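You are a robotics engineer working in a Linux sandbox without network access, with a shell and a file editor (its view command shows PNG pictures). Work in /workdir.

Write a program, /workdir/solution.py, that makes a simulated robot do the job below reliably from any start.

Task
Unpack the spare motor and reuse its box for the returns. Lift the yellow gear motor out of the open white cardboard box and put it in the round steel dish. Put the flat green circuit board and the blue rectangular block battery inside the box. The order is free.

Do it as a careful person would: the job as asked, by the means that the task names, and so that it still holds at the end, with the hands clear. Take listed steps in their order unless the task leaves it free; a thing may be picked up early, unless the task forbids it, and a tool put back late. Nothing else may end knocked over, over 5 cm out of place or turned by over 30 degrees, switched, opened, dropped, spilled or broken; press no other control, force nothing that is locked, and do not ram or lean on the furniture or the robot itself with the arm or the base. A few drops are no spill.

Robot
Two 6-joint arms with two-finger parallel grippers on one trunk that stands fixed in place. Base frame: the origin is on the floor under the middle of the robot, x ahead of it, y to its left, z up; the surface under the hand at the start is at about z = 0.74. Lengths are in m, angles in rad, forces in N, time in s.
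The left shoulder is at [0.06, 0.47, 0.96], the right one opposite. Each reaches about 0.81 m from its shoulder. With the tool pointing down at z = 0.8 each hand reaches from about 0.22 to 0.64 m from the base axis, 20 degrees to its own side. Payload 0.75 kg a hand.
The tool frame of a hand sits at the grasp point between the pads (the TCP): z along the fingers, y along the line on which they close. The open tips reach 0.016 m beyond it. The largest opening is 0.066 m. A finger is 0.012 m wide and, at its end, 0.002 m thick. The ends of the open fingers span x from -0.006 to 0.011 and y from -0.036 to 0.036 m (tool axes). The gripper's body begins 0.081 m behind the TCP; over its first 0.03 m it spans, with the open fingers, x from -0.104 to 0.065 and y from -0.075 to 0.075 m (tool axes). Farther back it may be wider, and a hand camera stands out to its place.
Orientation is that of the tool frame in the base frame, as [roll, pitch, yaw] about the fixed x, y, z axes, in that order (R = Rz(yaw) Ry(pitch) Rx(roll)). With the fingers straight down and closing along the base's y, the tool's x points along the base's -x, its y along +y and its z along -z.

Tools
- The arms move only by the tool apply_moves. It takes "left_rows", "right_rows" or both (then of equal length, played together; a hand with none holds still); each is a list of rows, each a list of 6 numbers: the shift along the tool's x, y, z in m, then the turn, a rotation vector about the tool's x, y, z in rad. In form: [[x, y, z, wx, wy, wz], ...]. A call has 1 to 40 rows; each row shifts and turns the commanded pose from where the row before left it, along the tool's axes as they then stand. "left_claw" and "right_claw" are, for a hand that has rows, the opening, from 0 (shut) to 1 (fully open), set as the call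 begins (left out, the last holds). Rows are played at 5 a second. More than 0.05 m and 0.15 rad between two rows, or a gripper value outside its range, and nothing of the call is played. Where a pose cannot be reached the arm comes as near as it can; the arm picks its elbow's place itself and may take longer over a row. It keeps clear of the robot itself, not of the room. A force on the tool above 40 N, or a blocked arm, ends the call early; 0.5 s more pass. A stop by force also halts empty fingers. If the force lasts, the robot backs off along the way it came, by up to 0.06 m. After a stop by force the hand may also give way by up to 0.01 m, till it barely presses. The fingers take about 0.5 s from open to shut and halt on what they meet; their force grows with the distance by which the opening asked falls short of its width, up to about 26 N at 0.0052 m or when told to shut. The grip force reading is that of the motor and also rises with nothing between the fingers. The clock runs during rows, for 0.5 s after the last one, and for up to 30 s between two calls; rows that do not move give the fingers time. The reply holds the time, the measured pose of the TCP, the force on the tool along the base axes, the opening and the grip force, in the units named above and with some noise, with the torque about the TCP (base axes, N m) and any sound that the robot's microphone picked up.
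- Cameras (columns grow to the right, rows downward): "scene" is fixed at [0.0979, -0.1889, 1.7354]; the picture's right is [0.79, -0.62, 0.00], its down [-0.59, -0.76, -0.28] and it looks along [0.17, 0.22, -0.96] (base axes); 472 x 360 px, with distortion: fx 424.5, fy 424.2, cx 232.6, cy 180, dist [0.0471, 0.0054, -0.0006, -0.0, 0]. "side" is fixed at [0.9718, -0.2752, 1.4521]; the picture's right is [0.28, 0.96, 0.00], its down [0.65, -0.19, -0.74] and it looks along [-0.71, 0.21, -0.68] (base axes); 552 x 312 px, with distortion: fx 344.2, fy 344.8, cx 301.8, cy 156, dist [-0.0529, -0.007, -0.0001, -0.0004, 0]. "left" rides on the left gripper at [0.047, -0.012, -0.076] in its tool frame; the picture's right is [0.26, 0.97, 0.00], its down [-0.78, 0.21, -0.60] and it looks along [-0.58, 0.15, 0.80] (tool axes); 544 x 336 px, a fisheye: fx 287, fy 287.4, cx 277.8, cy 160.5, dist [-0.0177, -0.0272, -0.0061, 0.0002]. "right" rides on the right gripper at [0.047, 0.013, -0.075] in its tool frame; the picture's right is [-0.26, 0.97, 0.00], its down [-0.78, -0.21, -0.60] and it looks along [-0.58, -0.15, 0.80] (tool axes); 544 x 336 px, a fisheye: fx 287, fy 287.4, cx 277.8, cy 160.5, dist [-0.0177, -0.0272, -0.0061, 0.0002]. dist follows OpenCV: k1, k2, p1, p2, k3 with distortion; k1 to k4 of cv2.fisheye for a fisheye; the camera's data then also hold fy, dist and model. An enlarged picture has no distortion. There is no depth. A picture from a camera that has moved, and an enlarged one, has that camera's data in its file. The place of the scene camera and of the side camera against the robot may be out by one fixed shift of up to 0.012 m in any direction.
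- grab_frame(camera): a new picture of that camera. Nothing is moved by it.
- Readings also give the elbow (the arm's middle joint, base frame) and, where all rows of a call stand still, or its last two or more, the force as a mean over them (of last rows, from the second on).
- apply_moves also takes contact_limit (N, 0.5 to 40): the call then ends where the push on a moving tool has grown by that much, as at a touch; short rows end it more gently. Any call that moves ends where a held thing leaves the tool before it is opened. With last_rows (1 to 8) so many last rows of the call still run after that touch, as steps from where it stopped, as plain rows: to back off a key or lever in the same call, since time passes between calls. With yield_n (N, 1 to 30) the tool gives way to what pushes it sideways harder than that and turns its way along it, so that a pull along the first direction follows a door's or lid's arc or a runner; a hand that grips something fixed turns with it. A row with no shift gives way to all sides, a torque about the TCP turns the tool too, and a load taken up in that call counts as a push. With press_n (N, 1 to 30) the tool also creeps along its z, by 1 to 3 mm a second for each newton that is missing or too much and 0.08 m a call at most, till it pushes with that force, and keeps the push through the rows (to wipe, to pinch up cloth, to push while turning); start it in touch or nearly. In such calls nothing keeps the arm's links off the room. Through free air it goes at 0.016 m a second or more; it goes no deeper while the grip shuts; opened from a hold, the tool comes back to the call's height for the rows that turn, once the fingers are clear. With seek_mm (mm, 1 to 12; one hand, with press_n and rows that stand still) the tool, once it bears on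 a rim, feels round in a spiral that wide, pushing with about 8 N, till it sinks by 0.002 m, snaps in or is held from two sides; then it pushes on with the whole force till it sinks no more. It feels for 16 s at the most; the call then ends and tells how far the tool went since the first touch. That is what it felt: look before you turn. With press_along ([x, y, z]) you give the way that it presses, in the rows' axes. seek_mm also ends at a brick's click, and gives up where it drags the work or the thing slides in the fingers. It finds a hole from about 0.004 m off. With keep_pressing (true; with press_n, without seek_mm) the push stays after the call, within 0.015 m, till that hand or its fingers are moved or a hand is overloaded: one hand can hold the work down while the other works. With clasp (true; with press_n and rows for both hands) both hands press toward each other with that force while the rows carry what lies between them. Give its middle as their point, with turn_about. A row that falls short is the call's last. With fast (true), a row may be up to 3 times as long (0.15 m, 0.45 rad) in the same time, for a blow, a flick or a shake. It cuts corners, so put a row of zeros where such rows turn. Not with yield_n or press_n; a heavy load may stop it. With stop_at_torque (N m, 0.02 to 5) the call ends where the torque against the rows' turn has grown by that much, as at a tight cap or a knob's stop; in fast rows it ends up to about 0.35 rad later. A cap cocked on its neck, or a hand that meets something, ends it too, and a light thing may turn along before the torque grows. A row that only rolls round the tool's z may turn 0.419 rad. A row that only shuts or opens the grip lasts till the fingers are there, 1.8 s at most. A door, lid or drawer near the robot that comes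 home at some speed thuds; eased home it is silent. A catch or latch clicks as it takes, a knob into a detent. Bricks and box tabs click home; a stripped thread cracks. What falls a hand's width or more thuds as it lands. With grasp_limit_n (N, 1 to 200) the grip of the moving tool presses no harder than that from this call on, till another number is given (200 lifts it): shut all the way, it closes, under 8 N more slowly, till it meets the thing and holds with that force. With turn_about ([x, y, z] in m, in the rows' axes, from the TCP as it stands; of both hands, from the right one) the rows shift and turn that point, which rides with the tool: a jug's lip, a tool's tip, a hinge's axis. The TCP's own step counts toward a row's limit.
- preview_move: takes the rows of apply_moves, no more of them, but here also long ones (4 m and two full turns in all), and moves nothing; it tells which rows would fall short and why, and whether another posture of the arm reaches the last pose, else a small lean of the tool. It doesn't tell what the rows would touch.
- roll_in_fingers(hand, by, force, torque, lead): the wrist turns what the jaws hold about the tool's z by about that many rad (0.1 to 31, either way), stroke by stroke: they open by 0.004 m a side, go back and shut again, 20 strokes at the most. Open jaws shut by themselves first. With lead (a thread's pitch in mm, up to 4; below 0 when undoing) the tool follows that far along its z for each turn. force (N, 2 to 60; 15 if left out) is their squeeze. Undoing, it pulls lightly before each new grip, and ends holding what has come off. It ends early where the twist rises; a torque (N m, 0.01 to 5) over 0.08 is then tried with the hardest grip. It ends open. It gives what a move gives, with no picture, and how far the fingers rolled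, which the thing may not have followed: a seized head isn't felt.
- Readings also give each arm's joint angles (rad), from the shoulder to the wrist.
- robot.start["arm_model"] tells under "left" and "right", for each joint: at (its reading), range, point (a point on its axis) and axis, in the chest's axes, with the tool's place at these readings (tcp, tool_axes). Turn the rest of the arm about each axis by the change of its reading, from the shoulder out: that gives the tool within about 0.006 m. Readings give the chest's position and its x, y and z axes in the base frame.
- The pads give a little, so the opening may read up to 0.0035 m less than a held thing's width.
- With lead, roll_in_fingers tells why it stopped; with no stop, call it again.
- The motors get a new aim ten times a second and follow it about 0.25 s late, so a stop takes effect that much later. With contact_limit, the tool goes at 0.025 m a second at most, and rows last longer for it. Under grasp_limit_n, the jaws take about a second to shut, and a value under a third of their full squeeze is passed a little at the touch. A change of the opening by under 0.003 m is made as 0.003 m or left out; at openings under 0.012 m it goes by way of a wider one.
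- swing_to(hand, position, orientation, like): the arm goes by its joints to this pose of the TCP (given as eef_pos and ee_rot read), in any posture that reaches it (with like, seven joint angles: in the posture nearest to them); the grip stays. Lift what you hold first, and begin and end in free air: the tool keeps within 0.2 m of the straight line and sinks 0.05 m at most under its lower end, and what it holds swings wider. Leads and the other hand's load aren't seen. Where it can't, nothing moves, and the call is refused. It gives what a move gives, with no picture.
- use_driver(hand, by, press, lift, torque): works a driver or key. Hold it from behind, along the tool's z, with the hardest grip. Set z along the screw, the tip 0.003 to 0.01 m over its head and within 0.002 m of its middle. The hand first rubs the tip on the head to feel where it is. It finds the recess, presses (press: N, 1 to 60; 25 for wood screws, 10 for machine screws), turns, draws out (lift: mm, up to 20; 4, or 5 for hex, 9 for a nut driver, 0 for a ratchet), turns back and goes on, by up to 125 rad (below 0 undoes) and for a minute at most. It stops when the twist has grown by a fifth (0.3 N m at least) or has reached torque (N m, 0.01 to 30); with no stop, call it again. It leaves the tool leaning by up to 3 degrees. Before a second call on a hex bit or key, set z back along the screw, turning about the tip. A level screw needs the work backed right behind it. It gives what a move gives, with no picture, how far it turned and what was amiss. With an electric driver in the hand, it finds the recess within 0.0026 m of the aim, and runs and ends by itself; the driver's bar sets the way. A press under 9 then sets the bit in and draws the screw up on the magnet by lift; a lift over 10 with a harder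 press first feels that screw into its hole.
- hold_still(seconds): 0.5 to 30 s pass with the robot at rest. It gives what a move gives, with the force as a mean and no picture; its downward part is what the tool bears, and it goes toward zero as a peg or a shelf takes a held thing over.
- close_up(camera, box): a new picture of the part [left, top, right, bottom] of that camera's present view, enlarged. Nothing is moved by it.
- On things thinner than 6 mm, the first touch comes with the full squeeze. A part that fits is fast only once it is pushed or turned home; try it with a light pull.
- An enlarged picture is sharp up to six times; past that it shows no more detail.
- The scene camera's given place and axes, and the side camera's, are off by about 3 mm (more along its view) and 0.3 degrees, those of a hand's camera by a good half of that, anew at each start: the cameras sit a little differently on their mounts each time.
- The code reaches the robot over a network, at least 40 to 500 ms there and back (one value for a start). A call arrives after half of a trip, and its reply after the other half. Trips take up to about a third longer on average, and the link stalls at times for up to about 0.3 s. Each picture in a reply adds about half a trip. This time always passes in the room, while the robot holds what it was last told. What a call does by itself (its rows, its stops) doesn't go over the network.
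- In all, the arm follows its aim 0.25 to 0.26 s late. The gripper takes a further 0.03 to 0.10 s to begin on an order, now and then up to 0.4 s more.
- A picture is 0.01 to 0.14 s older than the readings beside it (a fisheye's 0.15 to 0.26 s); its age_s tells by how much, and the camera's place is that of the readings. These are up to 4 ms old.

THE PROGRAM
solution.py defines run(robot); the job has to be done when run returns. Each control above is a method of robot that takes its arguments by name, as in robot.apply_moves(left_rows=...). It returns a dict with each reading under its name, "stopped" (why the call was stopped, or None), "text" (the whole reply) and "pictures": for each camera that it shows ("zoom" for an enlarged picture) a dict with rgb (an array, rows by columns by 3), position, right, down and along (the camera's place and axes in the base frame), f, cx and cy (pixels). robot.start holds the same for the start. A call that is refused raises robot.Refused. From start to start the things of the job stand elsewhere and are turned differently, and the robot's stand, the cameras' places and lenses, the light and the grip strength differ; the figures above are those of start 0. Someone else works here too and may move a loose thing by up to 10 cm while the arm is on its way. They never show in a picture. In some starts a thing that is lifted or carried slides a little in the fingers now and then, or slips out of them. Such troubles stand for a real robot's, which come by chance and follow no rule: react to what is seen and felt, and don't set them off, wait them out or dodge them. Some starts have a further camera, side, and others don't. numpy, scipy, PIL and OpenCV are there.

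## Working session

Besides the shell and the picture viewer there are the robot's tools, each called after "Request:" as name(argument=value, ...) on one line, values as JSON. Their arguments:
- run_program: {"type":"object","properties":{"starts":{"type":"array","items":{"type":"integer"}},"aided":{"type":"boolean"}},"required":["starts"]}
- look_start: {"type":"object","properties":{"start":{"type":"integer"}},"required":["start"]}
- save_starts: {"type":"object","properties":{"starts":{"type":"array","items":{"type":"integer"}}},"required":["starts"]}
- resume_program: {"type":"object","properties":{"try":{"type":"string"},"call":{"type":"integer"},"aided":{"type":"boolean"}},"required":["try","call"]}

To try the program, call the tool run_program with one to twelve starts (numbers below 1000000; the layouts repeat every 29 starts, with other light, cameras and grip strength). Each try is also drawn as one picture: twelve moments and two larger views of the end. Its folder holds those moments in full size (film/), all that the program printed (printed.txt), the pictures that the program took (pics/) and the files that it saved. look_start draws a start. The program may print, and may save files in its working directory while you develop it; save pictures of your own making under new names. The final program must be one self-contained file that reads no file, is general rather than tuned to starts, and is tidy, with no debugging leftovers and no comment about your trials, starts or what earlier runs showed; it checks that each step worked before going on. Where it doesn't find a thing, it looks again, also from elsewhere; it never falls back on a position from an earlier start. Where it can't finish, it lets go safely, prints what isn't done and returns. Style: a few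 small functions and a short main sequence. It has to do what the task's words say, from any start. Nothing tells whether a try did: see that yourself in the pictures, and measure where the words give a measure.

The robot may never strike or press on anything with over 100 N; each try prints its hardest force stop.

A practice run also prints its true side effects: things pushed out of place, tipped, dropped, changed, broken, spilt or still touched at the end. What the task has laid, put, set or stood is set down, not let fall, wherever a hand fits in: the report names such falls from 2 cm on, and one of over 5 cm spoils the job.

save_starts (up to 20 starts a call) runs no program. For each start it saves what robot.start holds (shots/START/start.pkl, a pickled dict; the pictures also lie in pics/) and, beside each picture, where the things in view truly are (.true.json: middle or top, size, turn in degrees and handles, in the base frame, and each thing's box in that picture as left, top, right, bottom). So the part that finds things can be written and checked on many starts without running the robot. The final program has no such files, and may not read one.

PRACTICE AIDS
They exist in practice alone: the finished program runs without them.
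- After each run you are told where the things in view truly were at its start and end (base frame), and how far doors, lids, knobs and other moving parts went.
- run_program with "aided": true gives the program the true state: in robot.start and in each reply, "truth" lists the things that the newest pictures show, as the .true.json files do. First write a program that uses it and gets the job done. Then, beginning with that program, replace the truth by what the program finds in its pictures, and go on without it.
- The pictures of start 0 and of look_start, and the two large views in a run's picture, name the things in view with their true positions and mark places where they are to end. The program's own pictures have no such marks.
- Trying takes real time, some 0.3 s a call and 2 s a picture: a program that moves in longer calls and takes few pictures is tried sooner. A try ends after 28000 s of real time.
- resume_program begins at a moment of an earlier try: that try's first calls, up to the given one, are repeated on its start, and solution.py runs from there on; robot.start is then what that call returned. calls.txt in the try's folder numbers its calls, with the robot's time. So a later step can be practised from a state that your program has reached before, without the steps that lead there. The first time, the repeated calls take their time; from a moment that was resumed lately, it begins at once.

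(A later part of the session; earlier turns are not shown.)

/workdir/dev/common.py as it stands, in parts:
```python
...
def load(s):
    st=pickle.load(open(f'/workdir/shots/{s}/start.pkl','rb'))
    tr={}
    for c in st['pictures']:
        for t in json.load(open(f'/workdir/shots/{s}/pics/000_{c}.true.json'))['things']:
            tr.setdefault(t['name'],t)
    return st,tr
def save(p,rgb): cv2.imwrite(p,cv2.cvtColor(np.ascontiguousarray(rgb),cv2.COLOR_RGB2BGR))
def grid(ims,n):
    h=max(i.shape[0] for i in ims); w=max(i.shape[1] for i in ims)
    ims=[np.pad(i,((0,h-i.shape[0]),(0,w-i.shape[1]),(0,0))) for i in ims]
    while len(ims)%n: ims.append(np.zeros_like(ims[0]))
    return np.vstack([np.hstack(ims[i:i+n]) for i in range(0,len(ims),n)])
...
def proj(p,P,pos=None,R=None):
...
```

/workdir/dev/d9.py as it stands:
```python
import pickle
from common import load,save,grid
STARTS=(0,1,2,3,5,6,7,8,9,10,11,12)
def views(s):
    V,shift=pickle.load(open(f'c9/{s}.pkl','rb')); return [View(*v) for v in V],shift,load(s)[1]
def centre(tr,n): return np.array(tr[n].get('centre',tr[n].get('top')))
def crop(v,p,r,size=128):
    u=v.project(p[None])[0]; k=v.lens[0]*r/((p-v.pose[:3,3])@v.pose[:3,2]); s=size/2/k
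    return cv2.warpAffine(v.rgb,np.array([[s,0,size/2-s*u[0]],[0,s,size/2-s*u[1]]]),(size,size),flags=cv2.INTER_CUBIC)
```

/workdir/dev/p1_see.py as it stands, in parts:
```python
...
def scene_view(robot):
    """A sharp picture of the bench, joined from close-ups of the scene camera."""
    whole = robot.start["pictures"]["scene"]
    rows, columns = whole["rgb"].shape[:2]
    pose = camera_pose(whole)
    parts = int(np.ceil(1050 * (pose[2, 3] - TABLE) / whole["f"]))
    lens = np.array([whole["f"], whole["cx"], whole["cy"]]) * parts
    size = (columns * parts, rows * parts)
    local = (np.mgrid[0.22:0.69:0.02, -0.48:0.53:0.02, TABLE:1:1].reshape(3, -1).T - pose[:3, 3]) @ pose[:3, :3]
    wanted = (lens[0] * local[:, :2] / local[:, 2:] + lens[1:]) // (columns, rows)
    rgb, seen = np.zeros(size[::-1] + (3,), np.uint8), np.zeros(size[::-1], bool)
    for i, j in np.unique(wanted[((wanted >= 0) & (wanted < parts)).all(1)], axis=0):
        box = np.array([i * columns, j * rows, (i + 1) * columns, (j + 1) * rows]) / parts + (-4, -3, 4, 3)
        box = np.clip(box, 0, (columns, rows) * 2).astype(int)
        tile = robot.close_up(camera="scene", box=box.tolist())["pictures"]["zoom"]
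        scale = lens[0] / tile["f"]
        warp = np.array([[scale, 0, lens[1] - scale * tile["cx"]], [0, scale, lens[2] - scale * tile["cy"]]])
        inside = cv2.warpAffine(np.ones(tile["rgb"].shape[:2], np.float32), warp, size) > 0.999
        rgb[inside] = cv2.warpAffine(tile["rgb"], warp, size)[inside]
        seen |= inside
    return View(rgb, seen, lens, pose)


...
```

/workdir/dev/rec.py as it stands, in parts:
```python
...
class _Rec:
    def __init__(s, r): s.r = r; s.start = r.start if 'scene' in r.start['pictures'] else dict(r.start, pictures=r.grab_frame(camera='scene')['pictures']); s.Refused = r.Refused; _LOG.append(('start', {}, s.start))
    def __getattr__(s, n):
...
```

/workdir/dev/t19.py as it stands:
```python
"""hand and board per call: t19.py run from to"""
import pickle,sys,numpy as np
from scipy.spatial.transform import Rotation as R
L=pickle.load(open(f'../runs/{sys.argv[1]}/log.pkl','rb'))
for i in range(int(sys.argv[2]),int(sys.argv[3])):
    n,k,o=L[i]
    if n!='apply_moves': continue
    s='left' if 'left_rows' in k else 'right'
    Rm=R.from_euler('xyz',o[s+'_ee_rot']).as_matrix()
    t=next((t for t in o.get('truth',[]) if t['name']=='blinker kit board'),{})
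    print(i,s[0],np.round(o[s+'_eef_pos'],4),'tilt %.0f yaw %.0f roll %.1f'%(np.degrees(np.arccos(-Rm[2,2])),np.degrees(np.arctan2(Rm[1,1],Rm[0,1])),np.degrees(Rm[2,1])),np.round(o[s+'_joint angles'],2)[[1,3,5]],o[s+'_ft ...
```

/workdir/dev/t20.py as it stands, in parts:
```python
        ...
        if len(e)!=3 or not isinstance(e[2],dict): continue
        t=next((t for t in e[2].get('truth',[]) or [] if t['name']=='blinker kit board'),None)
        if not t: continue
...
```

View /workdir/runs/039_start163/film.png

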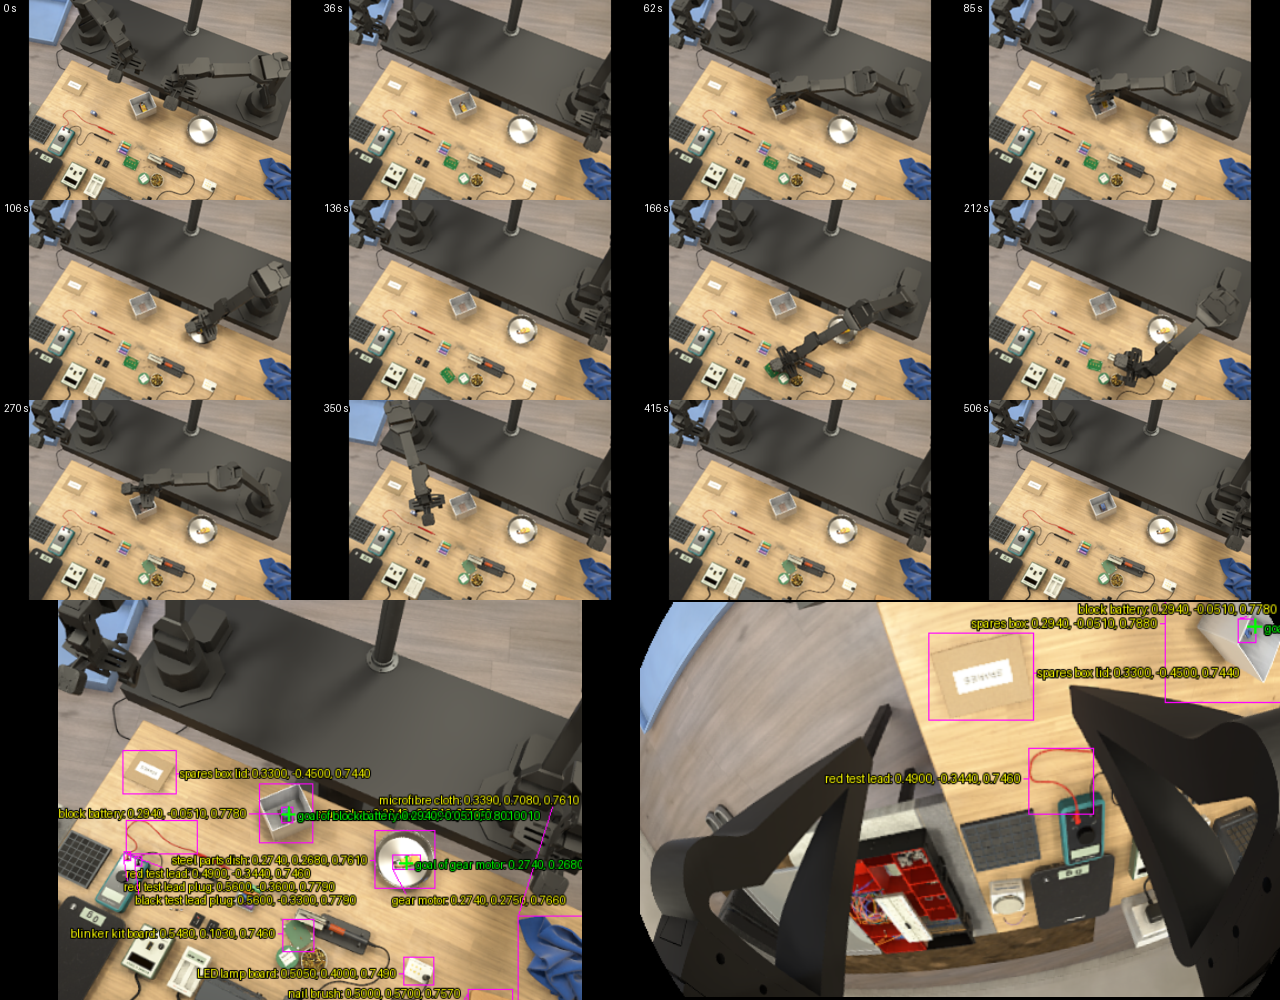

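```bash
cd /workdir/dev; sed -n 95,206p ../runs/039_start163/dbg.txt | grep -v '^ *inside\|elsewhere' | cut -c1-190 | awk 'NR>28' | head -80; python3 t19.py 039_start163 126 141 | cut -c1-200
```

```text
      99 left to [0.491 0.109 0.88 ] miss [ 0.8  0.2  0.8 -0.1 -0.1  0.1] [11.7, -7.5, -7.2] 0.0656 0.442
   look 100 left True [-0.6 -0.1 -0.6 -0.1 -0.1 -0.1]
   locate circuit board [((0.79), [0.581, 0.025], None), ((0.77), [0.581, 0.024], None)]
      err circuit board [ -4.7 -10.8] -1 true [0.586, 0.036, 0.746] -116.0 0
ways circuit board [((8.6), 'left', 82), ((15.2), 'right', -19), ((19.4), 'right', None), ((41.4), 'right', None)]
      101 left to [0.526 0.123 0.905] miss [-5.2 -1.3 18.5 -0.7 -1.3 -0.4] [-17.2, 7.3, -0.9] 0.0656 0.489
      102 left to [0.526 0.123 0.905] miss [-0.5  0.4 -1.5 -0.   0.4 -0.1] [-17.5, 7.6, -0.3] 0.0656 0.489
   look 103 left True [ 0.1  0.1  0.4 -0.   0.1 -0.1]
   locate circuit board [((0.77), [0.581, 0.024], None), ((0.77), [0.582, 0.025], None)]
      err circuit board [ -4.7 -11.6] -1 true [0.586, 0.036, 0.746] -116.0 0
      104 left to [0.561 0.06  0.796] miss [4.1 0.4 0.3 0.2 0.2 0.2] [-19.3, 13.3, 4.4] 0.0656 0.54
   look 105 left True [ 0.4 -0.  -0.1  0.  -0.   0. ]
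   locate circuit board [((0.75), [0.582, 0.025], None), ((0.68), [0.582, 0.026], None)]
      err circuit board [ -4.3 -11.5] 0 true [0.586, 0.036, 0.746] -116.0 0
  pull [-0.02   0.005  0.   ] 0.7 0.686
      107 left to [0.572 0.042 0.791] miss [-0.5  1.1  0.  -0.2 -0.2 -0. ] [-22.3, 14.6, 3.8] 0.0437 0.559
      108 left to [0.575 0.037 0.782] miss [-0.7  0.3 -0.7 -0.2 -0.2 -0. ] [-23.7, 16.5, 5.1] 0.0437 0.564
      109 left to [0.578 0.031 0.772] miss [ 1.3  0.3 -0.   0.4 -0.1  0.3] [-24.5, 16.7, 5.3] 0.0437 0.57
      110 left to [0.579 0.029 0.768] miss [-0.5 -0.3  1.  -0.2  0.2  0. ] [-22.7, 14.9, 5.9] 0.0437 0.573
      114 left to [0.561 0.025 0.792] miss [ -4.1   3.3 -21.1   1.3   1.1   0. ] [17.7, -17.4, -10.8] 0.0437 0.546
      115 left to [0.561 0.025 0.792] miss [-3.   1.8 -5.2  0.6  0.8  0.1] [-0.1, 0.9, -7.6] 0.0437 0.546
      116 left to [0.539 0.033 0.822] miss [ 4.1 -1.   6.9 -0.2 -0.8 -0. ] [17.7, -18.3, -7.0] 0.0437 0.524
      117 left to [0.516 0.042 0.851] miss [ 0.3  0.9  0.8 -0.3 -0.3  0.1] [15.0, -15.2, -6.3] 0.0437 0.505
      118 left to [0.494 0.05  0.88 ] miss [ 0.2 -0.8  0.7 -0.4 -0.2 -0.4] [13.5, -14.8, -4.5] 0.0437 0.488
      119 left to [0.514 0.114 0.88 ] miss [-4.3 -0.3 -1.  -0.3  0.7  0.1] [7.5, -6.6, -8.1] 0.0656 0.479
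   look 120 left True [-0.7  0.1 -0.   0.   0.1 -0. ]
   locate circuit board [((0.87), [0.567, 0.026], None), ((0.86), [0.567, 0.025], None), ((0.26), [0.612, 0.09], None)]
      err circuit board [ -3.9 -10.5] -1 true [0.571, 0.036, 0.746] -79.0 0
ways circuit board [((8.7), 'left', None), ((13.5), 'left', 40), ((14.8), 'right', -57), ((23.3), 'left', None)]
      121 left to [0.54  0.15  0.906] miss [ 0.1  0.2 20.4 -0.6 -1.4  0. ] [-20.4, 7.2, -0.9] 0.0656 0.507
      122 left to [0.54  0.15  0.906] miss [-0.6 -0.6  1.4 -0.2 -0.  -0.4] [-8.8, 3.8, 3.0] 0.0656 0.507
   look 123 left True [0.5 0.  0.  0.  0.  0.1]
   locate circuit board [((0.81), [0.567, 0.025], None), ((0.8), [0.567, 0.026], None), ((0.23), [0.62, 0.083], None)]
      err circuit board [ -3.7 -10.9] 0 true [0.571, 0.036, 0.746] -79.0 0
  grasp 4.3 [0.0033 0.0004 0.0166]
      124 left to [0.556 0.074 0.796] miss [ 3.2  2.1 -1.9  0.   0.   0.3] [-20.2, 12.0, 5.4] 0.0656 0.543
   look 125 left True [ 0.3 -0.3 -0.1  0.  -0.1 -0. ]
   locate circuit board [((0.83), [0.568, 0.025], None), ((0.68), [0.568, 0.025], None), ((0.28), [0.62, 0.084], None)]
      err circuit board [ -2.9 -10.7] -1 true [0.571, 0.036, 0.746] -79.0 0
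  grasp 4.5 [0.0034 0.0005 0.0167]
      127 left to [0.562 0.052 0.789] miss [ 1.  -0.4  0.1 -0.  -0.2  0.3] [-17.8, 9.3, 4.7] 0.0656 0.559
      128 left to [0.563 0.045 0.78 ] miss [-0.9  1.5 -0.8  0.   0.3 -0.1] [-23.8, 14.4, 5.5] 0.0656 0.564
      129 left to [0.565 0.038 0.77 ] miss [-0.1 -0.6 -0.2  0.   0.1  0.1] [-24.9, 15.4, 5.1] 0.0656 0.569
      130 left to [0.566 0.031 0.761] miss [ 1.8 -1.   5.  -0.3 -0.1  0.4] [-24.7, 14.5, 7.2] 0.0659 0.575
      131 left to [0.567 0.029 0.757] miss [ 1.2 -1.8  5.1 -0.4 -0.4  0.3] [-21.3, 13.4, 10.9] 0.0656 0.577
  gripped circuit board 0.0489
      134 left to [0.568 0.025 0.786] miss [ -2.    0.9 -12.    0.9   0.8   0. ] [9.9, -5.2, -9.0] 0.0489 0.575
      135 left to [0.568 0.025 0.786] miss [-2.  -0.8  2.1 -0.3  0.  -0.5] [28.7, -17.0, -9.3] 0.0489 0.575
      136 left to [0.562 0.048 0.818] miss [ 0.9 -0.5  1.4 -0.2 -0.2  0.1] [26.7, -14.5, -6.6] 0.0489 0.558
      137 left to [0.557 0.072 0.85 ] miss [ 1.4 -0.1  1.3 -0.4 -0.5  0.5] [22.1, -12.8, -5.8] 0.0489 0.544
      138 left to [0.551 0.095 0.882] miss [ 1.5 -1.3  1.2 -0.1  0.   0.1] [21.6, -11.9, -5.4] 0.0489 0.532
      139 left to [0.546 0.118 0.914] miss [-0.4 -0.2  2.3  0.   0.2 -0.3] [18.9, -9.8, -3.0] 0.0424 0.523
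  deliver circuit board 3.6 ideal 0.1 right lean 9 [ 0.     -0.0085  0.0386]
  call 140 stopped in row 1 (left hand): the held thing left the tool; the commanded pose is now the measured one ['stopped in row 1 (left hand): the held thing left the tool; the commanded 
TROUBLE 140 the circuit board slipped out of the fingers
      142 left to [0.25 0.47 1.08] miss [-1.  -1.2 -1.6 -1.  -0.7  0. ] [9.3, -0.5, 3.0] 0.0659 0.372
   locate box [((0.98), [0.289, -0.063], None), ((0.29), [0.615, -0.321], None), ((0.29), [0.615, -0.321], None)]
      err box [ -5.1 -11.5] 0 true [0.294, -0.051, 0.788] 139.0 0
   locate dish [((0.53), [0.266, 0.259], None), ((0.3), [0.626, -0.49], None), ((0.18), [0.339, -0.613], None)]
      err dish [-7.9 -9.1] 15 true [0.274, 0.268, 0.761] 89.0 0
   locate circuit board []
      149 left to [0.3  0.3  0.95] miss [-5.7  5.5  0.2  0.7  0.1 -0. ] [-9.6, 7.7, -1.5] 0.0659 0.344
   look 150 left True [-0.3  0.1  0.5 -0.   0.1 -0. ]
   locate circuit board []
      151 left to [0.33 0.14 0.93] miss [ 4.8 -0.3  0.8  0.1 -0.3  0.7] [-9.2, 11.6, -3.5] 0.0659 0.45
   look 152 left True [-0.1  0.4  0.   0.  -0.   0. ]
   locate circuit board [((0.16), [0.545, 0.091], None)]
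      153 left to [0.4  0.17 0.93] miss [-2.6 -3.6 -0.2  0.   0.2 -0.7] [-14.0, 10.9, -4.4] 0.0659 0.477
   look 154 left True [ 0.1 -0.4  0.3  0.   0.  -0. ]
   locate circuit board [((0.31), [0.583, 0.094], None)]
      155 left to [ 0.275 -0.03   0.918] miss [ 6.5 -0.1  0.4 -0.  -0.1  0.6] [-11.2, 24.1, -4.1] 0.0659 0.556
   look 156 left True [-0.6 -0.2 -0.2 -0.   0.   0. ]
   locate circuit board [((0.15), [0.525, 0.054], None)]
      157 left to [0.242 0.284 0.918] miss [-0.1 -3.1 -3.7  0.3  0.4 -0.5] [9.1, -10.8, -2.0] 0.0659 0.297
   look 158 left True [ 0.6  0.2 -0.6  0.  -0.1 -0.1]
   locate circuit board [((0.17), [0.641, 0.078], None)]
      159 left to [0.25 0.47 1.08] miss [-2.1  4.6 -0.7 -1.3  0.4 -0.1] [-2.6, -2.0, -10.1] 0.0659 0.373
      160 right to [ 0.3  -0.3   0.95] miss [-2.1 -3.4  1.7 -0.2  0.2 -0.1] [-9.7, -8.6, -1.5] 0.0659 0.363
126 l [0.5715 0.092  0.8038] tilt 39 yaw 16 roll -0.8 [0.92 1.11 0.75] [-11.0, 6.7, 4.1] [0.571, 0.036, 0.746] -79.0 0  
127 l [0.5743 0.0678 0.7992] tilt 39 yaw 15 roll -0.8 [0.99 1.   0.77] [-17.8, 9.3, 4.7] [0.571, 0.036, 0.746] -79.0 0  
128 l [0.574  0.063  0.7888] tilt 39 yaw 15 roll -1.2 [1.03 0.96 0.78] [-23.8, 14.4, 5.5] [0.571, 0.036, 0.746] -79.0 0  
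129 l [0.5763 0.0541 0.7799] tilt 39 yaw 15 roll -1.1 [1.07 0.9  0.78] [-24.9, 15.4, 5.1] [0.571, 0.036, 0.746] -79.0 0  
130 l [0.5797 0.047  0.7756] tilt 40 yaw 15 roll -1.1 [1.11 0.84 0.78] [-24.7, 14.5, 7.2] [0.571, 0.036, 0.746] -79.0 0  
131 l [0.5798 0.0434 0.7716] tilt 40 yaw 15 roll -0.8 [1.12 0.83 0.78] [-21.3, 13.4, 10.9] [0.571, 0.036, 0.746] -79.0 0  
132 l [0.5793 0.0417 0.7712] tilt 40 yaw 15 roll -0.9 [1.13 0.81 0.79] [-24.8, 12.6, 10.0] [0.573, 0.036, 0.747] -78.0 0  
133 l [0.5781 0.0412 0.7713] tilt 40 yaw 14 roll -0.6 [1.12 0.83 0.78] [27.8, -16.3, -5.9] [0.572, 0.035, 0.746] -79.0 0  
134 l [0.577  0.0424 0.7842] tilt 39 yaw 14 roll -1.0 [1.1  0.83 0.81] [9.9, -5.2, -9.0] [0.571, 0.037, 0.759] -79.0 1  
135 l [0.5771 0.041  0.7985] tilt 41 yaw 14 roll -0.5 [1.06 0.86 0.8 ] [28.7, -17.0, -9.3] [0.571, 0.035, 0.773] -79.0 1  
136 l [0.5743 0.0646 0.8296] tilt 41 yaw 15 roll -0.2 [0.94 1.   0.79] [26.7, -14.5, -6.6] [0.568, 0.058, 0.802] -79.0 4  
137 l [0.569  0.0882 0.8614] tilt 41 yaw 15 roll 0.2 [0.82 1.12 0.8 ] [22.1, -12.8, -5.8] [0.563, 0.081, 0.832] -78.0 5  
138 l [0.5629 0.1096 0.8934] tilt 41 yaw 15 roll -0.2 [0.72 1.19 0.86] [21.6, -11.9, -5.4] [0.557, 0.103, 0.864] -79.0 4  
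139 l [0.5548 0.1334 0.9265] tilt 41 yaw 14 roll -0.2 [0.62 1.26 0.91] [18.9, -9.8, -3.0] [0.546, 0.126, 0.889] -80.0 9  
140 l [0.5513 0.1341 0.9268] tilt 40 yaw 13 roll 0.2 [0.61 1.27 0.91] [1.7, -1.0, 0.5] [0.548, 0.103, 0.746] -122.0 174  STOP
```

```bash
cd /workdir/dev; cat replay.py | head -40; cat t9.py | head -50; cat common.py
```

```text
"""replays a run's own solution.py on its log; dumps what was passed to follow_rim, motor_middle, shows_inside, locate"""
import sys,pickle,os,numpy as np
d='/workdir/runs/'+sys.argv[1]; src=open(d+'/solution.py').read(); L=pickle.load(open(d+'/log.pkl','rb'))
os.makedirs('/tmp/rp/'+sys.argv[1],exist_ok=True); os.chdir('/tmp/rp/'+sys.argv[1])
G={'__name__':'sol'}; exec(src,G)
class Fake:
    start=L[0][2]; Refused=RuntimeError; i=0
    def __getattr__(s,n):
        def f(**k):
            Fake.i+=1; assert L[Fake.i][0]==n,(Fake.i,n); return L[Fake.i][2]
        return f
OUT=[]
def pack(v):
    return (v.rgb,v.seen>.5,v.lens,v.pose.copy())
def hook(name,skip_scene=False):
    old=G[name]
    def new(view,*a):
        if not(skip_scene and view.rgb.shape[1]!=680):
            OUT.append((name,Fake.i,pack(view),[getattr(x,'name',x) for x in a],{t.name:(None if t.pose is None else t.pose.copy(),t.size) for t in G['THINGS']},L[Fake.i][2].get('truth')))
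        return old(view,*a)
    G[name]=new
for n in('follow_rim','motor_middle','shows_inside'): hook(n)
import cProfile,pstats
pr=cProfile.Profile(); pr.enable()
try: G['_run'](G['_Rec'](Fake()))
except Exception as e: print('ended',repr(e))
pr.disable()
pickle.dump(OUT,open('/tmp/rp/%s.pkl'%sys.argv[1],'wb'))
if len(sys.argv)>2: pstats.Stats(pr).sort_stats('cumtime').print_stats(22)
"""compact regression: t9.py <thing> [prefixes]; prints the weak cases and percentiles"""
import sys,pickle,glob,os
exec(open('p1_see.py').read()+open('p2_find.py').read()+open('d9.py').read())
def dbg(*a): pass
def compare(t): pass
if 'PATCH' in os.environ: exec(open(os.environ['PATCH']).read())
BY={t.name:t for t in THINGS}; what=sys.argv[1]; G=[]; Bd=[]; E=[]; out=[]
for f in sorted(g for p in (sys.argv[2:] or ['']) for g in glob.glob('ds/%s*.pkl'%p)):
    V,C=pickle.load(open(f,'rb')); sh=None; seen=set(); n=0
    for c in C:
        if sh is None and c['state']['box'][0] is not None: sh=c['state']['box'][0][:2,3]-c['truth']['box']['centre'][:2]
    if np.linalg.norm(sh)>.015: sh=np.zeros(2)
    for c in C:
        v=V[c['i']]; scene=v[0].shape[1]!=680; t=c['truth'][c['thing']]
        if t is None or c['fn']!='locate' or what not in c['thing']: continue
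        key=(tuple((v[3][:3,3]/.02).round()),tuple(np.round(t['centre'],2)))
        if key in seen or n>7 or t['centre'][2]>.8: continue
        seen.add(key); n+=1; th=BY[c['thing']]
        for x in THINGS: x.pose,x.size=c['state'][x.name]
        th.holder=BOX if th.pose is not None and th.pose[2,3]>.75 else None
        if c['args'] and c['args'][0] is None: c['args']=[]
        if not c['args']: th.pose=None
        F=sorted(all_fits(View(*v),th),key=lambda f:-f[0]); ce=np.array(t['centre'][:2])+sh; far=.02+.008*(th is MOTOR)
        good=[x for x in F if np.linalg.norm(x[1][:2,3]-ce)<far]; bad=max([x[0] for x in F if np.linalg.norm(x[1][:2,3]-ce)>=far+.02]+[0]); Bd.append(bad)
        need=scene or (c['args'] and np.linalg.norm(c['args'][0][:2]-ce)<.03); g=good[0][0] if good else 0; e=a=0
        if good:
            p=good[0][1]; yaw=np.radians(t['yaw']+90*(th is MOTOR))
            if th is MOTOR: ce=ce+.01*np.array([np.cos(yaw),np.sin(yaw)])*np.sign((p[:2,3]-ce)@[np.cos(yaw),np.sin(yaw)])
            e=np.linalg.norm(p[:2,3]-ce)*1e3; a=0 if th is DISH else abs(np.degrees(wrap(heading(p[:3,0])-yaw,np.pi)))
        if need: G.append(g); E.append((e,a))
        if need and g<th.least+.04 or bad>th.least-.05 or g>th.least and (e>7 or a>9): out.append('%s:%d%s %.2f/%.2f(%.0f,%.0f)'%(f[3:-4].replace('_start','s'),c['i'],'S'*scene,g,bad,e,a))
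print(' | '.join(out)); print(what,len(G),'true p5,25,50',np.percentile(G,[5,25,50]).round(2),'false p50,90,max',np.percentile(Bd,[50,90,100]).round(2),'err p50,90',np.percentile(E,[50,90],axis=0).round(1).tolist())
import pickle, json, os, numpy as np, cv2
def load(s):
    st=pickle.load(open(f'/workdir/shots/{s}/start.pkl','rb'))
    tr={}
    for c in st['pictures']:
        for t in json.load(open(f'/workdir/shots/{s}/pics/000_{c}.true.json'))['things']:
            tr.setdefault(t['name'],t)
    return st,tr
def save(p,rgb): cv2.imwrite(p,cv2.cvtColor(np.ascontiguousarray(rgb),cv2.COLOR_RGB2BGR))
def grid(ims,n):
    h=max(i.shape[0] for i in ims); w=max(i.shape[1] for i in ims)
    ims=[np.pad(i,((0,h-i.shape[0]),(0,w-i.shape[1]),(0,0))) for i in ims]
    while len(ims)%n: ims.append(np.zeros_like(ims[0]))
    return np.vstack([np.hstack(ims[i:i+n]) for i in range(0,len(ims),n)])
from scipy.spatial.transform import Rotation as Rot
np.set_printoptions(precision=4, suppress=True, linewidth=170)
def proj(p,P,pos=None,R=None):
    R=np.c_[p['right'],p['down'],p['along']] if R is None else R
    d=(np.atleast_2d(P)-(p['position'] if pos is None else pos))@R
    if p.get('model')=='fisheye':
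        r=np.hypot(d[:,0],d[:,1])+1e-12; th=np.arctan2(r,d[:,2]); k=p['dist']
        td=th*(1+k[0]*th**2+k[1]*th**4+k[2]*th**6+k[3]*th**8); x=d[:,0]/r*td; y=d[:,1]/r*td
    else:
        x=d[:,0]/d[:,2]; y=d[:,1]/d[:,2]
        if 'dist' in p:
            k1,k2,p1,p2,k3=p['dist']; r2=x*x+y*y; g=1+k1*r2+k2*r2**2+k3*r2**3
            x,y=x*g+2*p1*x*y+p2*(r2+2*x*x), y*g+p1*(r2+2*y*y)+2*p2*x*y
    return np.c_[p['cx']+p['f']*x,p['cy']+p.get('fy',p['f'])*y]
def wire(img,p,t,sc=1,col=(255,0,255),**k):
    c=np.array(t['centre']); s=np.array(t['size'])/2; R=Rot.from_euler('z',t['yaw'],degrees=True)
    V=[np.array([a,b,d]) for a in(-1,1) for b in(-1,1) for d in(-1,1)]
    for a in V:
        for b in V:
            if np.abs(a-b).sum()==2 and (a-b).sum()>0:
                uv=(proj(p,c+R.apply(np.linspace(a*s,b*s,10)),**k)+.5)*sc-.5
                if np.abs(uv).max()<1e4: cv2.polylines(img,[np.round(uv*16).astype(np.int32)],False,col,1,cv2.LINE_AA,4)
```

```bash
cd /workdir/dev; cat > t21.py <<'EOF'
import sys,pickle,glob
exec(open('p1_see.py').read()+open('p2_find.py').read())
from common import save,grid,proj
L=pickle.load(open(glob.glob(f'../runs/{sys.argv[1]}')[0]+'/log.pkl','rb'))
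ims=[]
for i in range(int(sys.argv[2]),int(sys.argv[3])):
    n,k,o=L[i]
    if n not in('grab_frame','close_up'): continue
    t=next((x for j in range(i,i-30,-1) for x in L[j][2].get('truth') or [] if x['name']=='blinker kit board'),None)
    for c,p in o['pictures'].items():
        u,v=proj(p,np.array(t['centre']))[0]; H,W=p['rgb'].shape[:2]
        if 20<u<W-20 and 20<v<H-20:
            d=np.linalg.norm(np.array(t['centre'])-p['position']); r=int(p['f']*.08/d)
            crop=cv2.getRectSubPix(p['rgb'],(2*r,2*r),(float(u),float(v))); crop=cv2.resize(crop,(300,300),interpolation=cv2.INTER_CUBIC); cv2.putText(crop,str(i),(5,22),0,.7,(255,255,0),2); ims.append(crop)
save('h.png',grid(ims[:12],4))
EOF
python3 t21.py 039_start163 120 167
```

```text
(no output)
```

View /workdir/dev/h.png

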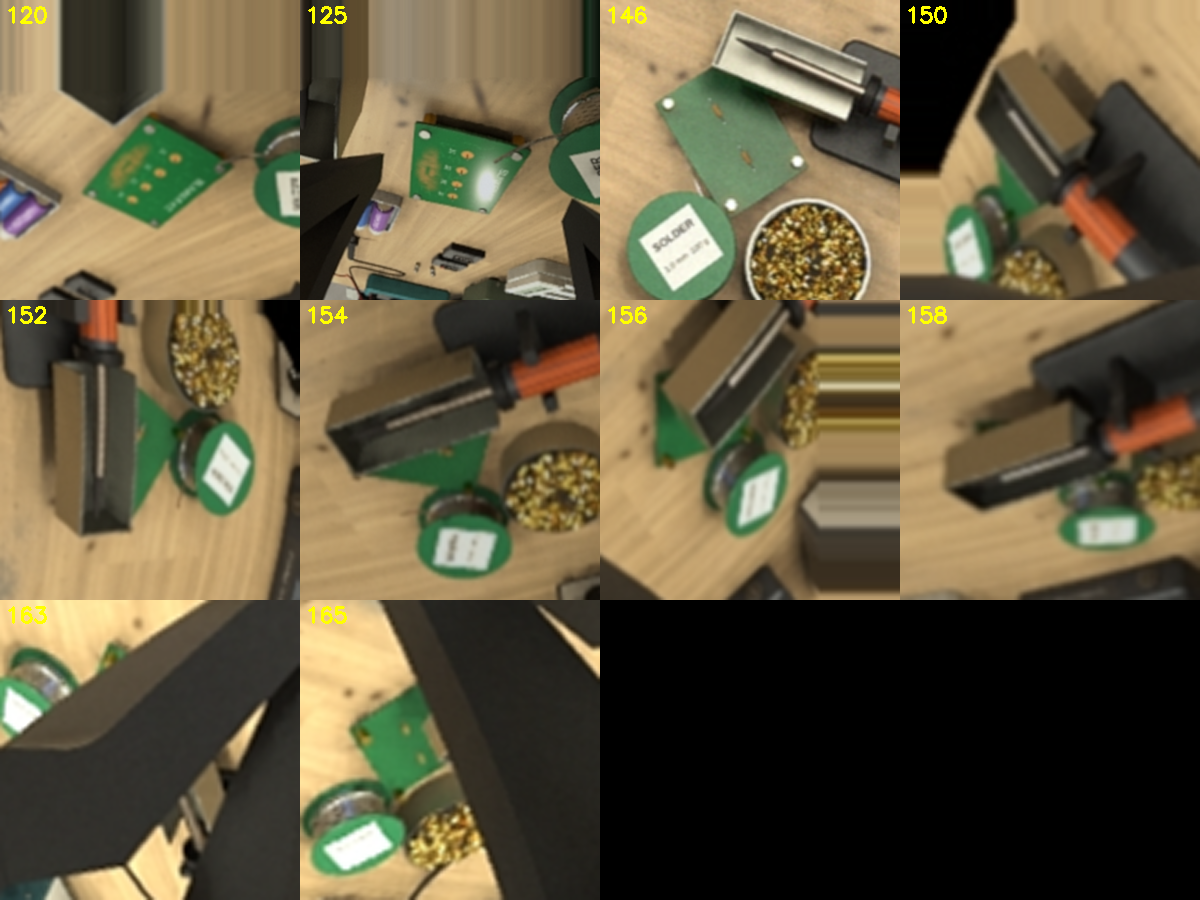

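```bash
cd /workdir/dev; for s in 151 154 155; do python3 ev.py 039_start$s | cut -c1-230; grep -n 'TROUBLE' ../runs/039_start$s/dbg.txt; done
```

```text
039_start151 186
  hold motor@38 w26.4 f33 rel[-1.  6.  5.]: 48:[-2.  4.  6.] t1 51:[-5.  6.  6.] t0 end 60 28s 
  hold board@77 w48.9 f33 rel[ 8.  4. 14.]: 84:[ 8.  9. 10.] t14 94:[ 4.  5. 12.] t21 101:[ 8.  9. 11.] t16 110:[ 3.  5. 12.] t21 117:[ 8.  9. 11.] t15 end 132 78s 
  moved board calls 132 133 by 5mm 0deg to [0.322, 0.032, 0.758] 1 hand 21>26mm
  moved board calls 133 134 by 11mm 0deg to [0.32, 0.032, 0.769] 1 hand 21>31mm
  moved board calls 134 135 by 16mm 1deg to [0.32, 0.032, 0.753] 1 hand 21>21mm
  hold batt@155 w16.5 f33 rel[-3. -4.  2.]: 162:[9. 2. 4.] t5 end 178 32s 
  moved batt calls 180 181 by 36mm 0deg to [0.344, 0.053, 0.76] 122 hand 25>63mm
  END {'motor': ([0.321, 0.296, 0.766], 0), 'board': ([0.319, 0.032, 0.753], 4), 'box': ([0.32, 0.034, 0.788], 0), 'batt': ([0.344, 0.053, 0.76], 122), 'dish': ([0.311, 0.296, 0.761], 0)}
118:TROUBLE 90 something is in the hand's way
136:TROUBLE 106 something is in the hand's way
039_start154 195
  moved box calls 45 46 by 4mm 0deg to [0.391, -0.039, 0.788] 0 hand 51>88mm
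  hold motor@42 w27.0 f29 rel[ 6. -6.  8.]: 48:[ 8. -6. 13.] t3 end 64 30s 
  hold board@82 w48.9 f29 rel[10.  2. 13.]: 89:[ 6. -3. 15.] t11 105:[ 7. -3. 13.] t6 end 106 34s 
  moved board calls 106 107 by 4mm 1deg to [0.399, -0.038, 0.756] 0 hand 16>19mm
  moved board calls 107 108 by 12mm 0deg to [0.399, -0.038, 0.768] 0 hand 15>27mm
  moved board calls 108 109 by 14mm 0deg to [0.397, -0.038, 0.754] 0 hand 16>16mm
  hold batt@130 w16.5 f29 rel[0. 0. 3.]: 132:[ 2. -0. 22.] t24 end 133 4s SLIP
  hold batt@166 w16.5 f29 rel[1. 0. 4.]: 170:[-0. -0.  6.] t2 end 187 28s 
  moved board calls 189 190 by 5mm -1deg to [0.398, -0.036, 0.758] 22 hand 52>91mm
  moved batt calls 189 190 by 36mm 5deg to [0.407, -0.009, 0.759] 115 hand 22>61mm
  END {'motor': ([0.529, 0.138, 0.766], 0), 'board': ([0.398, -0.036, 0.758], 22), 'box': ([0.397, -0.036, 0.788], 0), 'batt': ([0.407, -0.009, 0.759], 115), 'dish': ([0.531, 0.137, 0.761], 0)}
161:TROUBLE 133 the battery slipped out of the fingers
185:TROUBLE 153 the battery lies otherwise than it did
039_start155 190
  hold motor@39 w21.5 f21 rel[16.  0. 15.]: 45:[13.  4. 15.] t1 54:[14.  2. 14.] t0 end 61 25s 
  moved box calls 69 71 by 15mm 8deg to [0.404, 0.022, 0.788] 0 hand 159>124mm
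  moved board calls 78 79 by 4mm 11deg to [0.529, -0.029, 0.746] 0 hand 30>29mm
  moved box calls 78 79 by 29mm 4deg to [0.389, 0.002, 0.8] 18 hand 147>143mm
  moved board calls 80 81 by 4mm -1deg to [0.527, -0.032, 0.746] 0 hand 30>36mm
  moved box calls 80 81 by 23mm 0deg to [0.379, 0.019, 0.788] 0 hand 153>149mm
  hold board@99 w49.1 f21 rel[ 4.  8. 22.]: 104:[ 3.  6. 24.] t1 106:[ 1. -3. 24.] t19 108:[-4. -4. 19.] t23 117:[ 2. -4. 24.] t19 119:[ 1. -2. 28.] t20 end 133 43s 
  hold batt@157 w16.8 f21 rel[ 5.  0. 10.]: 161:[-2.  0. 36.] t11 164:[-1. -5. 40.] t13 167:[-1. -4. 42.] t11 178:[-3. -2. 38.] t10 179:[-4. -0. 29.] t9 180:[-4. -1. 25.] t10 181:[-4. -1. 20.] t9 end 182 31s 
  END {'motor': ([0.358, 0.185, 0.766], 0), 'board': ([0.387, 0.022, 0.755], 8), 'box': ([0.38, 0.019, 0.788], 0), 'batt': ([0.376, 0.025, 0.784], 8), 'dish': ([0.36, 0.177, 0.761], 0)}
136:TROUBLE 107 the box doesn't show where it was
```

```bash
cd /workdir/dev; sed -n '/ways circuit/,/TROUBLE 107/p' ../runs/039_start155/dbg.txt | grep -v 'elsewhere\|locate\|look' | cut -c1-170 | head -34; echo; sed -n '/deliver circuit/,/TROUBLE 106/p' ../runs/039_start151/dbg.txt | grep -v 'elsewhere\|locate\|look\|err' | cut -c1-170 | head -34;  python3 t19.py 039_start151 86 91 | cut -c1-200
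```

```text
ways circuit board [((8.1), 'right', 29), ((8.4), 'right', None), ((14.3), 'left', 81), ((18.9), 'right', None)]
      68 left to [0.25 0.47 1.08] miss [-1.6  3.7 -1.2 -1.1  0.8 -0.6] [2.5, -2.2, -8.8] 0.0659 0.372
      69 right to [ 0.462 -0.06   0.905] miss [ 1.6 -2.   1.3 -0.8 -0.3 -0.3] [-16.9, -17.8, -2.3] 0.0659 0.527
      err circuit board [-7.5  1.7] 0 true [0.532, -0.031, 0.746] -128.0 0
      71 right to [ 0.499 -0.041  0.796] miss [-0.5 -1.1  0.8 -0.5  0.1  0.1] [-19.7, -16.6, 3.6] 0.0659 0.553
      err circuit board [-7.4  1.3] 1 true [0.532, -0.031, 0.746] -128.0 0
  pull [0. 0. 0.] 0.62 0.64
      74 right to [ 0.515 -0.034  0.791] miss [-0.7  1.4  0.5  0.3 -0.4 -0.1] [-24.5, -20.6, 2.2] 0.0441 0.57
      75 right to [ 0.518 -0.033  0.782] miss [ 1.1 -0.7 -0.5 -0.  -0.2  0.3] [-24.4, -21.4, 3.8] 0.0441 0.573
      76 right to [ 0.521 -0.031  0.772] miss [ 0.8 -0.4  0.5 -0.2  0.2 -0. ] [-20.8, -18.8, 3.4] 0.0441 0.576
  call 77 stopped in row 3 (right hand): the force on the tool changed by as much as was asked; the commanded pose now lies on the row's line, as far along as the tool go
      81 right to [ 0.521 -0.029  0.79 ] miss [ -3.9  -4.7 -20.2  -1.6   1.7   0.1] [29.1, 23.5, -7.4] 0.0441 0.576
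      82 right to [ 0.521 -0.029  0.79 ] miss [-0.2 -0.5 -0.2 -0.1 -0.   0.1] [27.9, 22.0, -5.4] 0.0441 0.576
      83 right to [ 0.515 -0.038  0.82 ] miss [ 0.3  3.6  1.   0.2 -0.5  0.2] [24.9, 20.4, -5.3] 0.0441 0.567
      84 right to [ 0.51  -0.047  0.85 ] miss [-0.1 -0.4  0.4  0.3 -0.1  0.1] [23.0, 18.6, -3.9] 0.0441 0.56
      85 right to [ 0.504 -0.057  0.88 ] miss [-0.5 -0.4  0.9 -0.   0.2  0. ] [22.0, 17.4, -3.7] 0.0441 0.555
      86 right to [ 0.473 -0.055  0.88 ] miss [ 0.9 -1.2  2.4 -0.3 -0.3 -0.4] [18.6, 16.5, -3.2] 0.0659 0.536
      err circuit board [-7.1  2. ] 1 true [0.527, -0.032, 0.746] -117.0 0
ways circuit board [((6.2), 'right', None), ((10.7), 'right', 19), ((13.2), 'right', None), ((14.3), 'left', 71)]
      88 right to [ 0.488 -0.104  0.906] miss [0.8 1.1 0.4 0.4 0.1 0.3] [20.6, 15.4, -2.3] 0.0659 0.519
      err circuit board [-7.4  1.6] 0 true [0.527, -0.032, 0.746] -117.0 0
  grasp 4.1 [-0.0045 -0.0004  0.0168]
      90 right to [ 0.505 -0.064  0.797] miss [-0.8 -0.8 18.3  0.7 -0.9 -0. ] [-19.8, -13.1, 3.2] 0.0659 0.539
      91 right to [ 0.505 -0.064  0.797] miss [ 1.5  0.8  1.6  0.2 -0.4 -0. ] [-21.9, -14.5, 3.2] 0.0659 0.539
      err circuit board [-7.2  1.9] 0 true [0.527, -0.032, 0.746] -117.0 0
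  grasp 4.1 [-0.0048 -0.0004  0.0168]
      94 right to [ 0.512 -0.048  0.793] miss [ 0.8 -0.3 -0.9 -0.2 -0.1 -0. ] [-24.4, -16.3, 2.2] 0.0659 0.555
      95 right to [ 0.514 -0.044  0.781] miss [-1.3 -1.5 -0.4  0.   0.4  0. ] [-21.2, -16.3, 5.5] 0.0659 0.559
      96 right to [ 0.516 -0.04   0.771] miss [ 1.7 -0.2 -0.2 -0.1 -0.2 -0. ] [-23.9, -18.4, 4.5] 0.0659 0.563
      97 right to [ 0.517 -0.036  0.761] miss [-1.5  0.7  0.1  0.1  0.1  0.1] [-23.1, -17.3, 5.1] 0.0659 0.566
      98 right to [ 0.518 -0.035  0.757] miss [ 1.1  1.2  1.7  0.2  0.  -0.4] [-26.3, -19.8, 4.6] 0.0659 0.568
  gripped circuit board 0.0491
      101 right to [ 0.521 -0.033  0.784] miss [-0.6  0.  -2.  -0.1  0.  -0.1] [16.3, 11.8, -7.9] 0.0491 0.569
      102 right to [ 0.515 -0.045  0.816] miss [ 1.   1.8  1.5  0.4 -0.1  0.1] [24.5, 18.9, -5.9] 0.0491 0.558

  deliver circuit board 0.6 ideal 0.1 left lean 6 [ 0.     -0.0036  0.0347]
      84 left to [ 0.238 -0.032  0.914] miss [-0.4  0.6 14.8 -0.5 -1.8 -0.1] [-5.5, 20.2, -3.1] 0.0489 0.536
      85 left to [ 0.238 -0.032  0.914] miss [-2.1 -1.2  2.5 -0.3 -0.1  0. ] [-0.4, 0.5, 4.4] 0.0489 0.536
   rim box 0.76 [-0.3  1.4  0.5]
      87 left to [0.31  0.038 0.914] miss [  0.1   0.9 -20.2   2.    1.1  -0. ] [9.2, -18.5, -1.2] 0.0489 0.502
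      88 left to [0.312 0.036 0.889] miss [-0.  -0.2  0.6 -0.   0.1 -0.1] [9.4, -18.8, -2.4] 0.0489 0.498
      89 left to [0.312 0.035 0.876] miss [ 0.9 -1.7  9.8 -1.  -0.5 -0.1] [5.6, -9.9, 1.2] 0.0489 0.496
      90 left to [0.312 0.035 0.876] miss [ 1.9 -1.1  8.9 -1.1 -0.8  0.2] [-1.9, 4.0, 2.7] 0.0489 0.496
TROUBLE 90 something is in the hand's way
      92 left to [0.314 0.034 0.91 ] miss [-0.8  0.8 -3.3  0.2  0.1  0.1] [0.1, 0.5, -8.9] 0.0489 0.502
      93 left to [0.314 0.034 0.914] miss [-0.4  0.3 -0.1  0.2  0.2  0.2] [0.4, 0.1, -8.4] 0.0489 0.502
      94 left to [0.24  0.305 0.905] miss [ 3.7 -3.8  7.8 -2.  -0.7 -0.6] [8.4, -9.0, -1.9] 0.0489 0.281
  deliver circuit board 0.6 ideal 0.1 left lean 5 [-0.0001  0.0037  0.0342]
      101 left to [ 0.238 -0.034  0.914] miss [ 2.6  5.   2.3  0.2 -0.6  0.5] [-1.6, 5.8, 1.9] 0.0489 0.539
   rim box 0.75 [0.4 1.8 0.5]
      103 left to [0.31  0.037 0.914] miss [ -2.4  -2.4 -17.1   1.5   0.6  -0.1] [7.9, -15.9, -3.7] 0.0489 0.505
      104 left to [0.312 0.036 0.892] miss [-0.4 -0.7  1.  -0.1  0.3 -0.1] [10.9, -17.7, -1.4] 0.0489 0.5
      105 left to [0.313 0.035 0.88 ] miss [ 0.7 -2.2  9.5 -1.1 -0.3 -0.2] [6.4, -11.8, 1.2] 0.0489 0.498
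      106 left to [0.313 0.035 0.88 ] miss [ 1.2 -1.   8.4 -0.9 -0.4  0.2] [2.1, -4.8, 4.5] 0.0489 0.498
TROUBLE 106 something is in the hand's way
  deliver circuit board 0.6 ideal 0.1 left lean 6 [ 0.     -0.0036  0.0346]
      117 left to [ 0.237 -0.033  0.914] miss [ 3.4  4.   3.  -0.4 -0.5  0.5] [-5.7, 20.7, -3.9] 0.0489 0.537
   rim box 0.75 [0.3 1.5 0.1]
      119 left to [0.31  0.038 0.914] miss [ -1.5  -2.3 -16.9   1.8   1.   -0. ] [9.0, -18.7, -1.5] 0.0489 0.503
      120 left to [0.311 0.036 0.892] miss [-0.9  0.3  1.1 -0.1 -0.   0. ] [9.2, -18.2, -2.4] 0.0489 0.499
      121 left to [0.312 0.035 0.88 ] miss [ 1.  -1.9 12.4 -1.2 -0.7 -0. ] [2.9, -6.7, 2.1] 0.0489 0.497
      122 left to [0.312 0.035 0.88 ] miss [ 0.7 -1.2  6.3 -0.6 -0.3 -0. ] [-3.2, 4.0, 1.8] 0.0489 0.497
      123 left to [0.313 0.034 0.868] miss [-0.2  0.1  1.5 -0.1  0.1 -0.1] [2.1, -2.5, 5.8] 0.0489 0.495
      124 left to [0.314 0.034 0.855] miss [-0.4 -0.4 -0.3 -0.1  0.1 -0.1] [0.8, -3.0, 5.5] 0.0489 0.494
      125 left to [0.315 0.033 0.842] miss [-0.6  0.2  0.7 -0.1  0.1 -0.1] [0.6, -2.9, 4.7] 0.0489 0.493
      126 left to [0.315 0.032 0.83 ] miss [ 0.5  0.   0.  -0.1 -0.1  0.1] [1.5, -1.8, 5.1] 0.0489 0.492
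      127 left to [0.316 0.031 0.817] miss [ 0.2  2.9 -1.8  0.9 -0.  -0.1] [-4.9, 5.8, 4.7] 0.0489 0.492
      128 left to [0.317 0.03  0.804] miss [ 1.5 -1.7  1.6 -0.6 -0.4  0.1] [-1.5, 1.4, 5.0] 0.0489 0.492
      129 left to [0.318 0.029 0.791] miss [-1.7  1.4 -2.1  0.4  0.3  0.1] [-6.9, 12.1, 3.2] 0.0489 0.492
87 l [0.3102 0.0352 0.8882] tilt 6 yaw 44 roll 0.1 [0.52 1.4  1.12] [9.2, -18.5, -1.2] [0.311, 0.045, 0.876] 134.0 18  
88 l [0.3118 0.0323 0.8842] tilt 8 yaw 44 roll -0.7 [0.51 1.43 1.06] [9.4, -18.8, -2.4] [0.313, 0.041, 0.872] 134.0 16  
89 l [0.3136 0.0299 0.8804] tilt 9 yaw 44 roll -0.9 [0.51 1.45 1.02] [5.6, -9.9, 1.2] [0.315, 0.039, 0.868] 134.0 15  
90 l [0.3146 0.0305 0.8795] tilt 9 yaw 45 roll -0.8 [0.51 1.45 1.02] [-1.9, 4.0, 2.7] [0.315, 0.039, 0.867] 134.0 15  
```

```bash
cd /workdir/runs; for d in 02[0-9]_* 03[0-9]_*; do [ -f $d/dbg.txt ] && grep -H 'TROUBLE' $d/dbg.txt; done | sed 's/.dbg.txt:TROUBLE//' | awk '{r=$1; $1="";$2=""; a[$0]++; if (index(b[$0],r)==0) b[$0]=b[$0]" "r} END {for (k in a) print a[k], substr(k,1,70), "|", (length(b[k])<260? b[k]:"many")}' | sed 's/_start/s/g' | sort -rn; ls -d 02[0-9]_* 03[0-9]_* | wc -l
```

```text
68   the box can't be found |  021s22 023s84 024s80 025s70 025s82
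64   test drop | many
37   something is in the hand's way |  021s23 024s64 025s64 025s71 025s82 025s84 028s70 028s71 028s80 028s82 030s106 039s151
35   the fingers missed the motor |  025s70 025s80 025s82 025s84 027s60 028s60 028s70 028s71 028s80 028s82 028s84
28   the motor lies otherwise than it did |  021s24 023s71 025s60 025s70 025s80 025s82 027s60 028s60 028s71
14   the circuit board can't be found |  024s84 039s163
12   the circuit board lies otherwise than it did |  020s8 022s12 023s72 023s73 023s81 024s82 030s106 030s107 030s112 036s119 039s147 039s165
8   the motor slipped out of the fingers |  021s25 023s71 024s80 025s70 025s82
7   the box doesn't show where it was |  020s9 021s19 021s23 021s25 023s70 023s84 039s155
7   stopped in row 1 (left hand): the force on the tool passed its limit |  025s71 025s80 025s84
6   the motor can't be grasped from here |  021s24
6   the circuit board doesn't show where it was |  020s7 021s21 022s21 022s4 030s103 039s163
4   the motor doesn't show where it was |  023s70 023s84 028s84
4   the circuit board slipped out of the fingers |  030s112 033s106 037s119 039s163
4   stopped in row 3 (left hand): the force on the tool passed its limit |  025s64
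3   the dish doesn't show where it was |  020s7 021s17 022s21
3   the battery lies otherwise than it did |  024s60 039s154
3   stopped in row 2 (right hand): the force on the tool passed its limi |  021s23 021s24 022s23
3   stopped in row 2 (left hand): the force on the tool passed its limit |  024s80 025s80
3   stopped in row 1 (right hand): the force on the tool passed its limi |  021s21 021s24 023s74
2   the battery doesn't show where it was |  021s22 021s23
2   the battery doesn't show in the box |  023s86 030s109
2   stopped in row 3 (right hand): the force on the tool passed its limi |  022s23 025s71
1   the fingers missed the circuit board |  036s119
1   the battery slipped out of the fingers |  039s154
1   stopped in row 3 (left hand): the force on the tool passed its limit |  025s64
1   stopped in row 2 (right hand): the held thing left the tool; the com |  021s24
1   stopped in row 2 (left hand): the force on the tool passed its limit |  025s64
1   stopped in row 2 (left hand): the force on the tool passed its limit |  025s64
1   stopped in row 2 (left hand): the force on the tool passed its limit |  025s64
1   -0.001515151515151519 is not a number from 0 to 1 |  025s82
111
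```

```bash
cd /workdir/dev; for p in 020 021 022 023 030 036 039; do python3 ev.py $p | awk '/^0/{r=$1} /moved (box|dish)/{print r,$0}' | cut -c1-130; done | awk '{ if ($8+0>=8 || $9+0>=6) print }' | sed 's/_start/s/'
```

```text
021s19   moved box calls 127 128 by 19mm 0deg to [0.26, -0.054, 0.791] 3 hand 18>11mm
021s22   moved box calls 105 106 by 24mm 0deg to [0.292, 0.185, 0.813] 0 hand 23>5mm
021s22   moved box calls 106 107 by 28mm 0deg to [0.292, 0.187, 0.841] 0 hand 23>7mm
021s22   moved box calls 107 108 by 29mm 0deg to [0.295, 0.186, 0.87] 0 hand 22>8mm
021s22   moved box calls 108 109 by 31mm 0deg to [0.295, 0.188, 0.901] 0 hand 23>9mm
021s22   moved box calls 109 110 by 37mm 0deg to [0.308, 0.211, 0.927] 0 hand 23>23mm
021s22   moved box calls 110 112 by 273mm 71deg to [0.242, -0.054, 0.935] 38 hand 22>287mm
021s25   moved box calls 78 79 by 10mm 0deg to [0.274, 0.132, 0.788] 0 hand 30>40mm
021s25   moved box calls 191 192 by 15mm 1deg to [0.269, 0.117, 0.788] 0 hand 6>6mm
023s70   moved box calls 89 91 by 11mm 3deg to [0.421, -0.092, 0.788] 0 hand 165>109mm
023s84   moved box calls 84 85 by 9mm -3deg to [0.328, -0.055, 0.788] 0 hand 28>29mm
039s155   moved box calls 69 71 by 15mm 8deg to [0.404, 0.022, 0.788] 0 hand 159>124mm
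039s155   moved box calls 78 79 by 29mm 4deg to [0.389, 0.002, 0.8] 18 hand 147>143mm
039s155   moved box calls 80 81 by 23mm 0deg to [0.379, 0.019, 0.788] 0 hand 153>149mm
```

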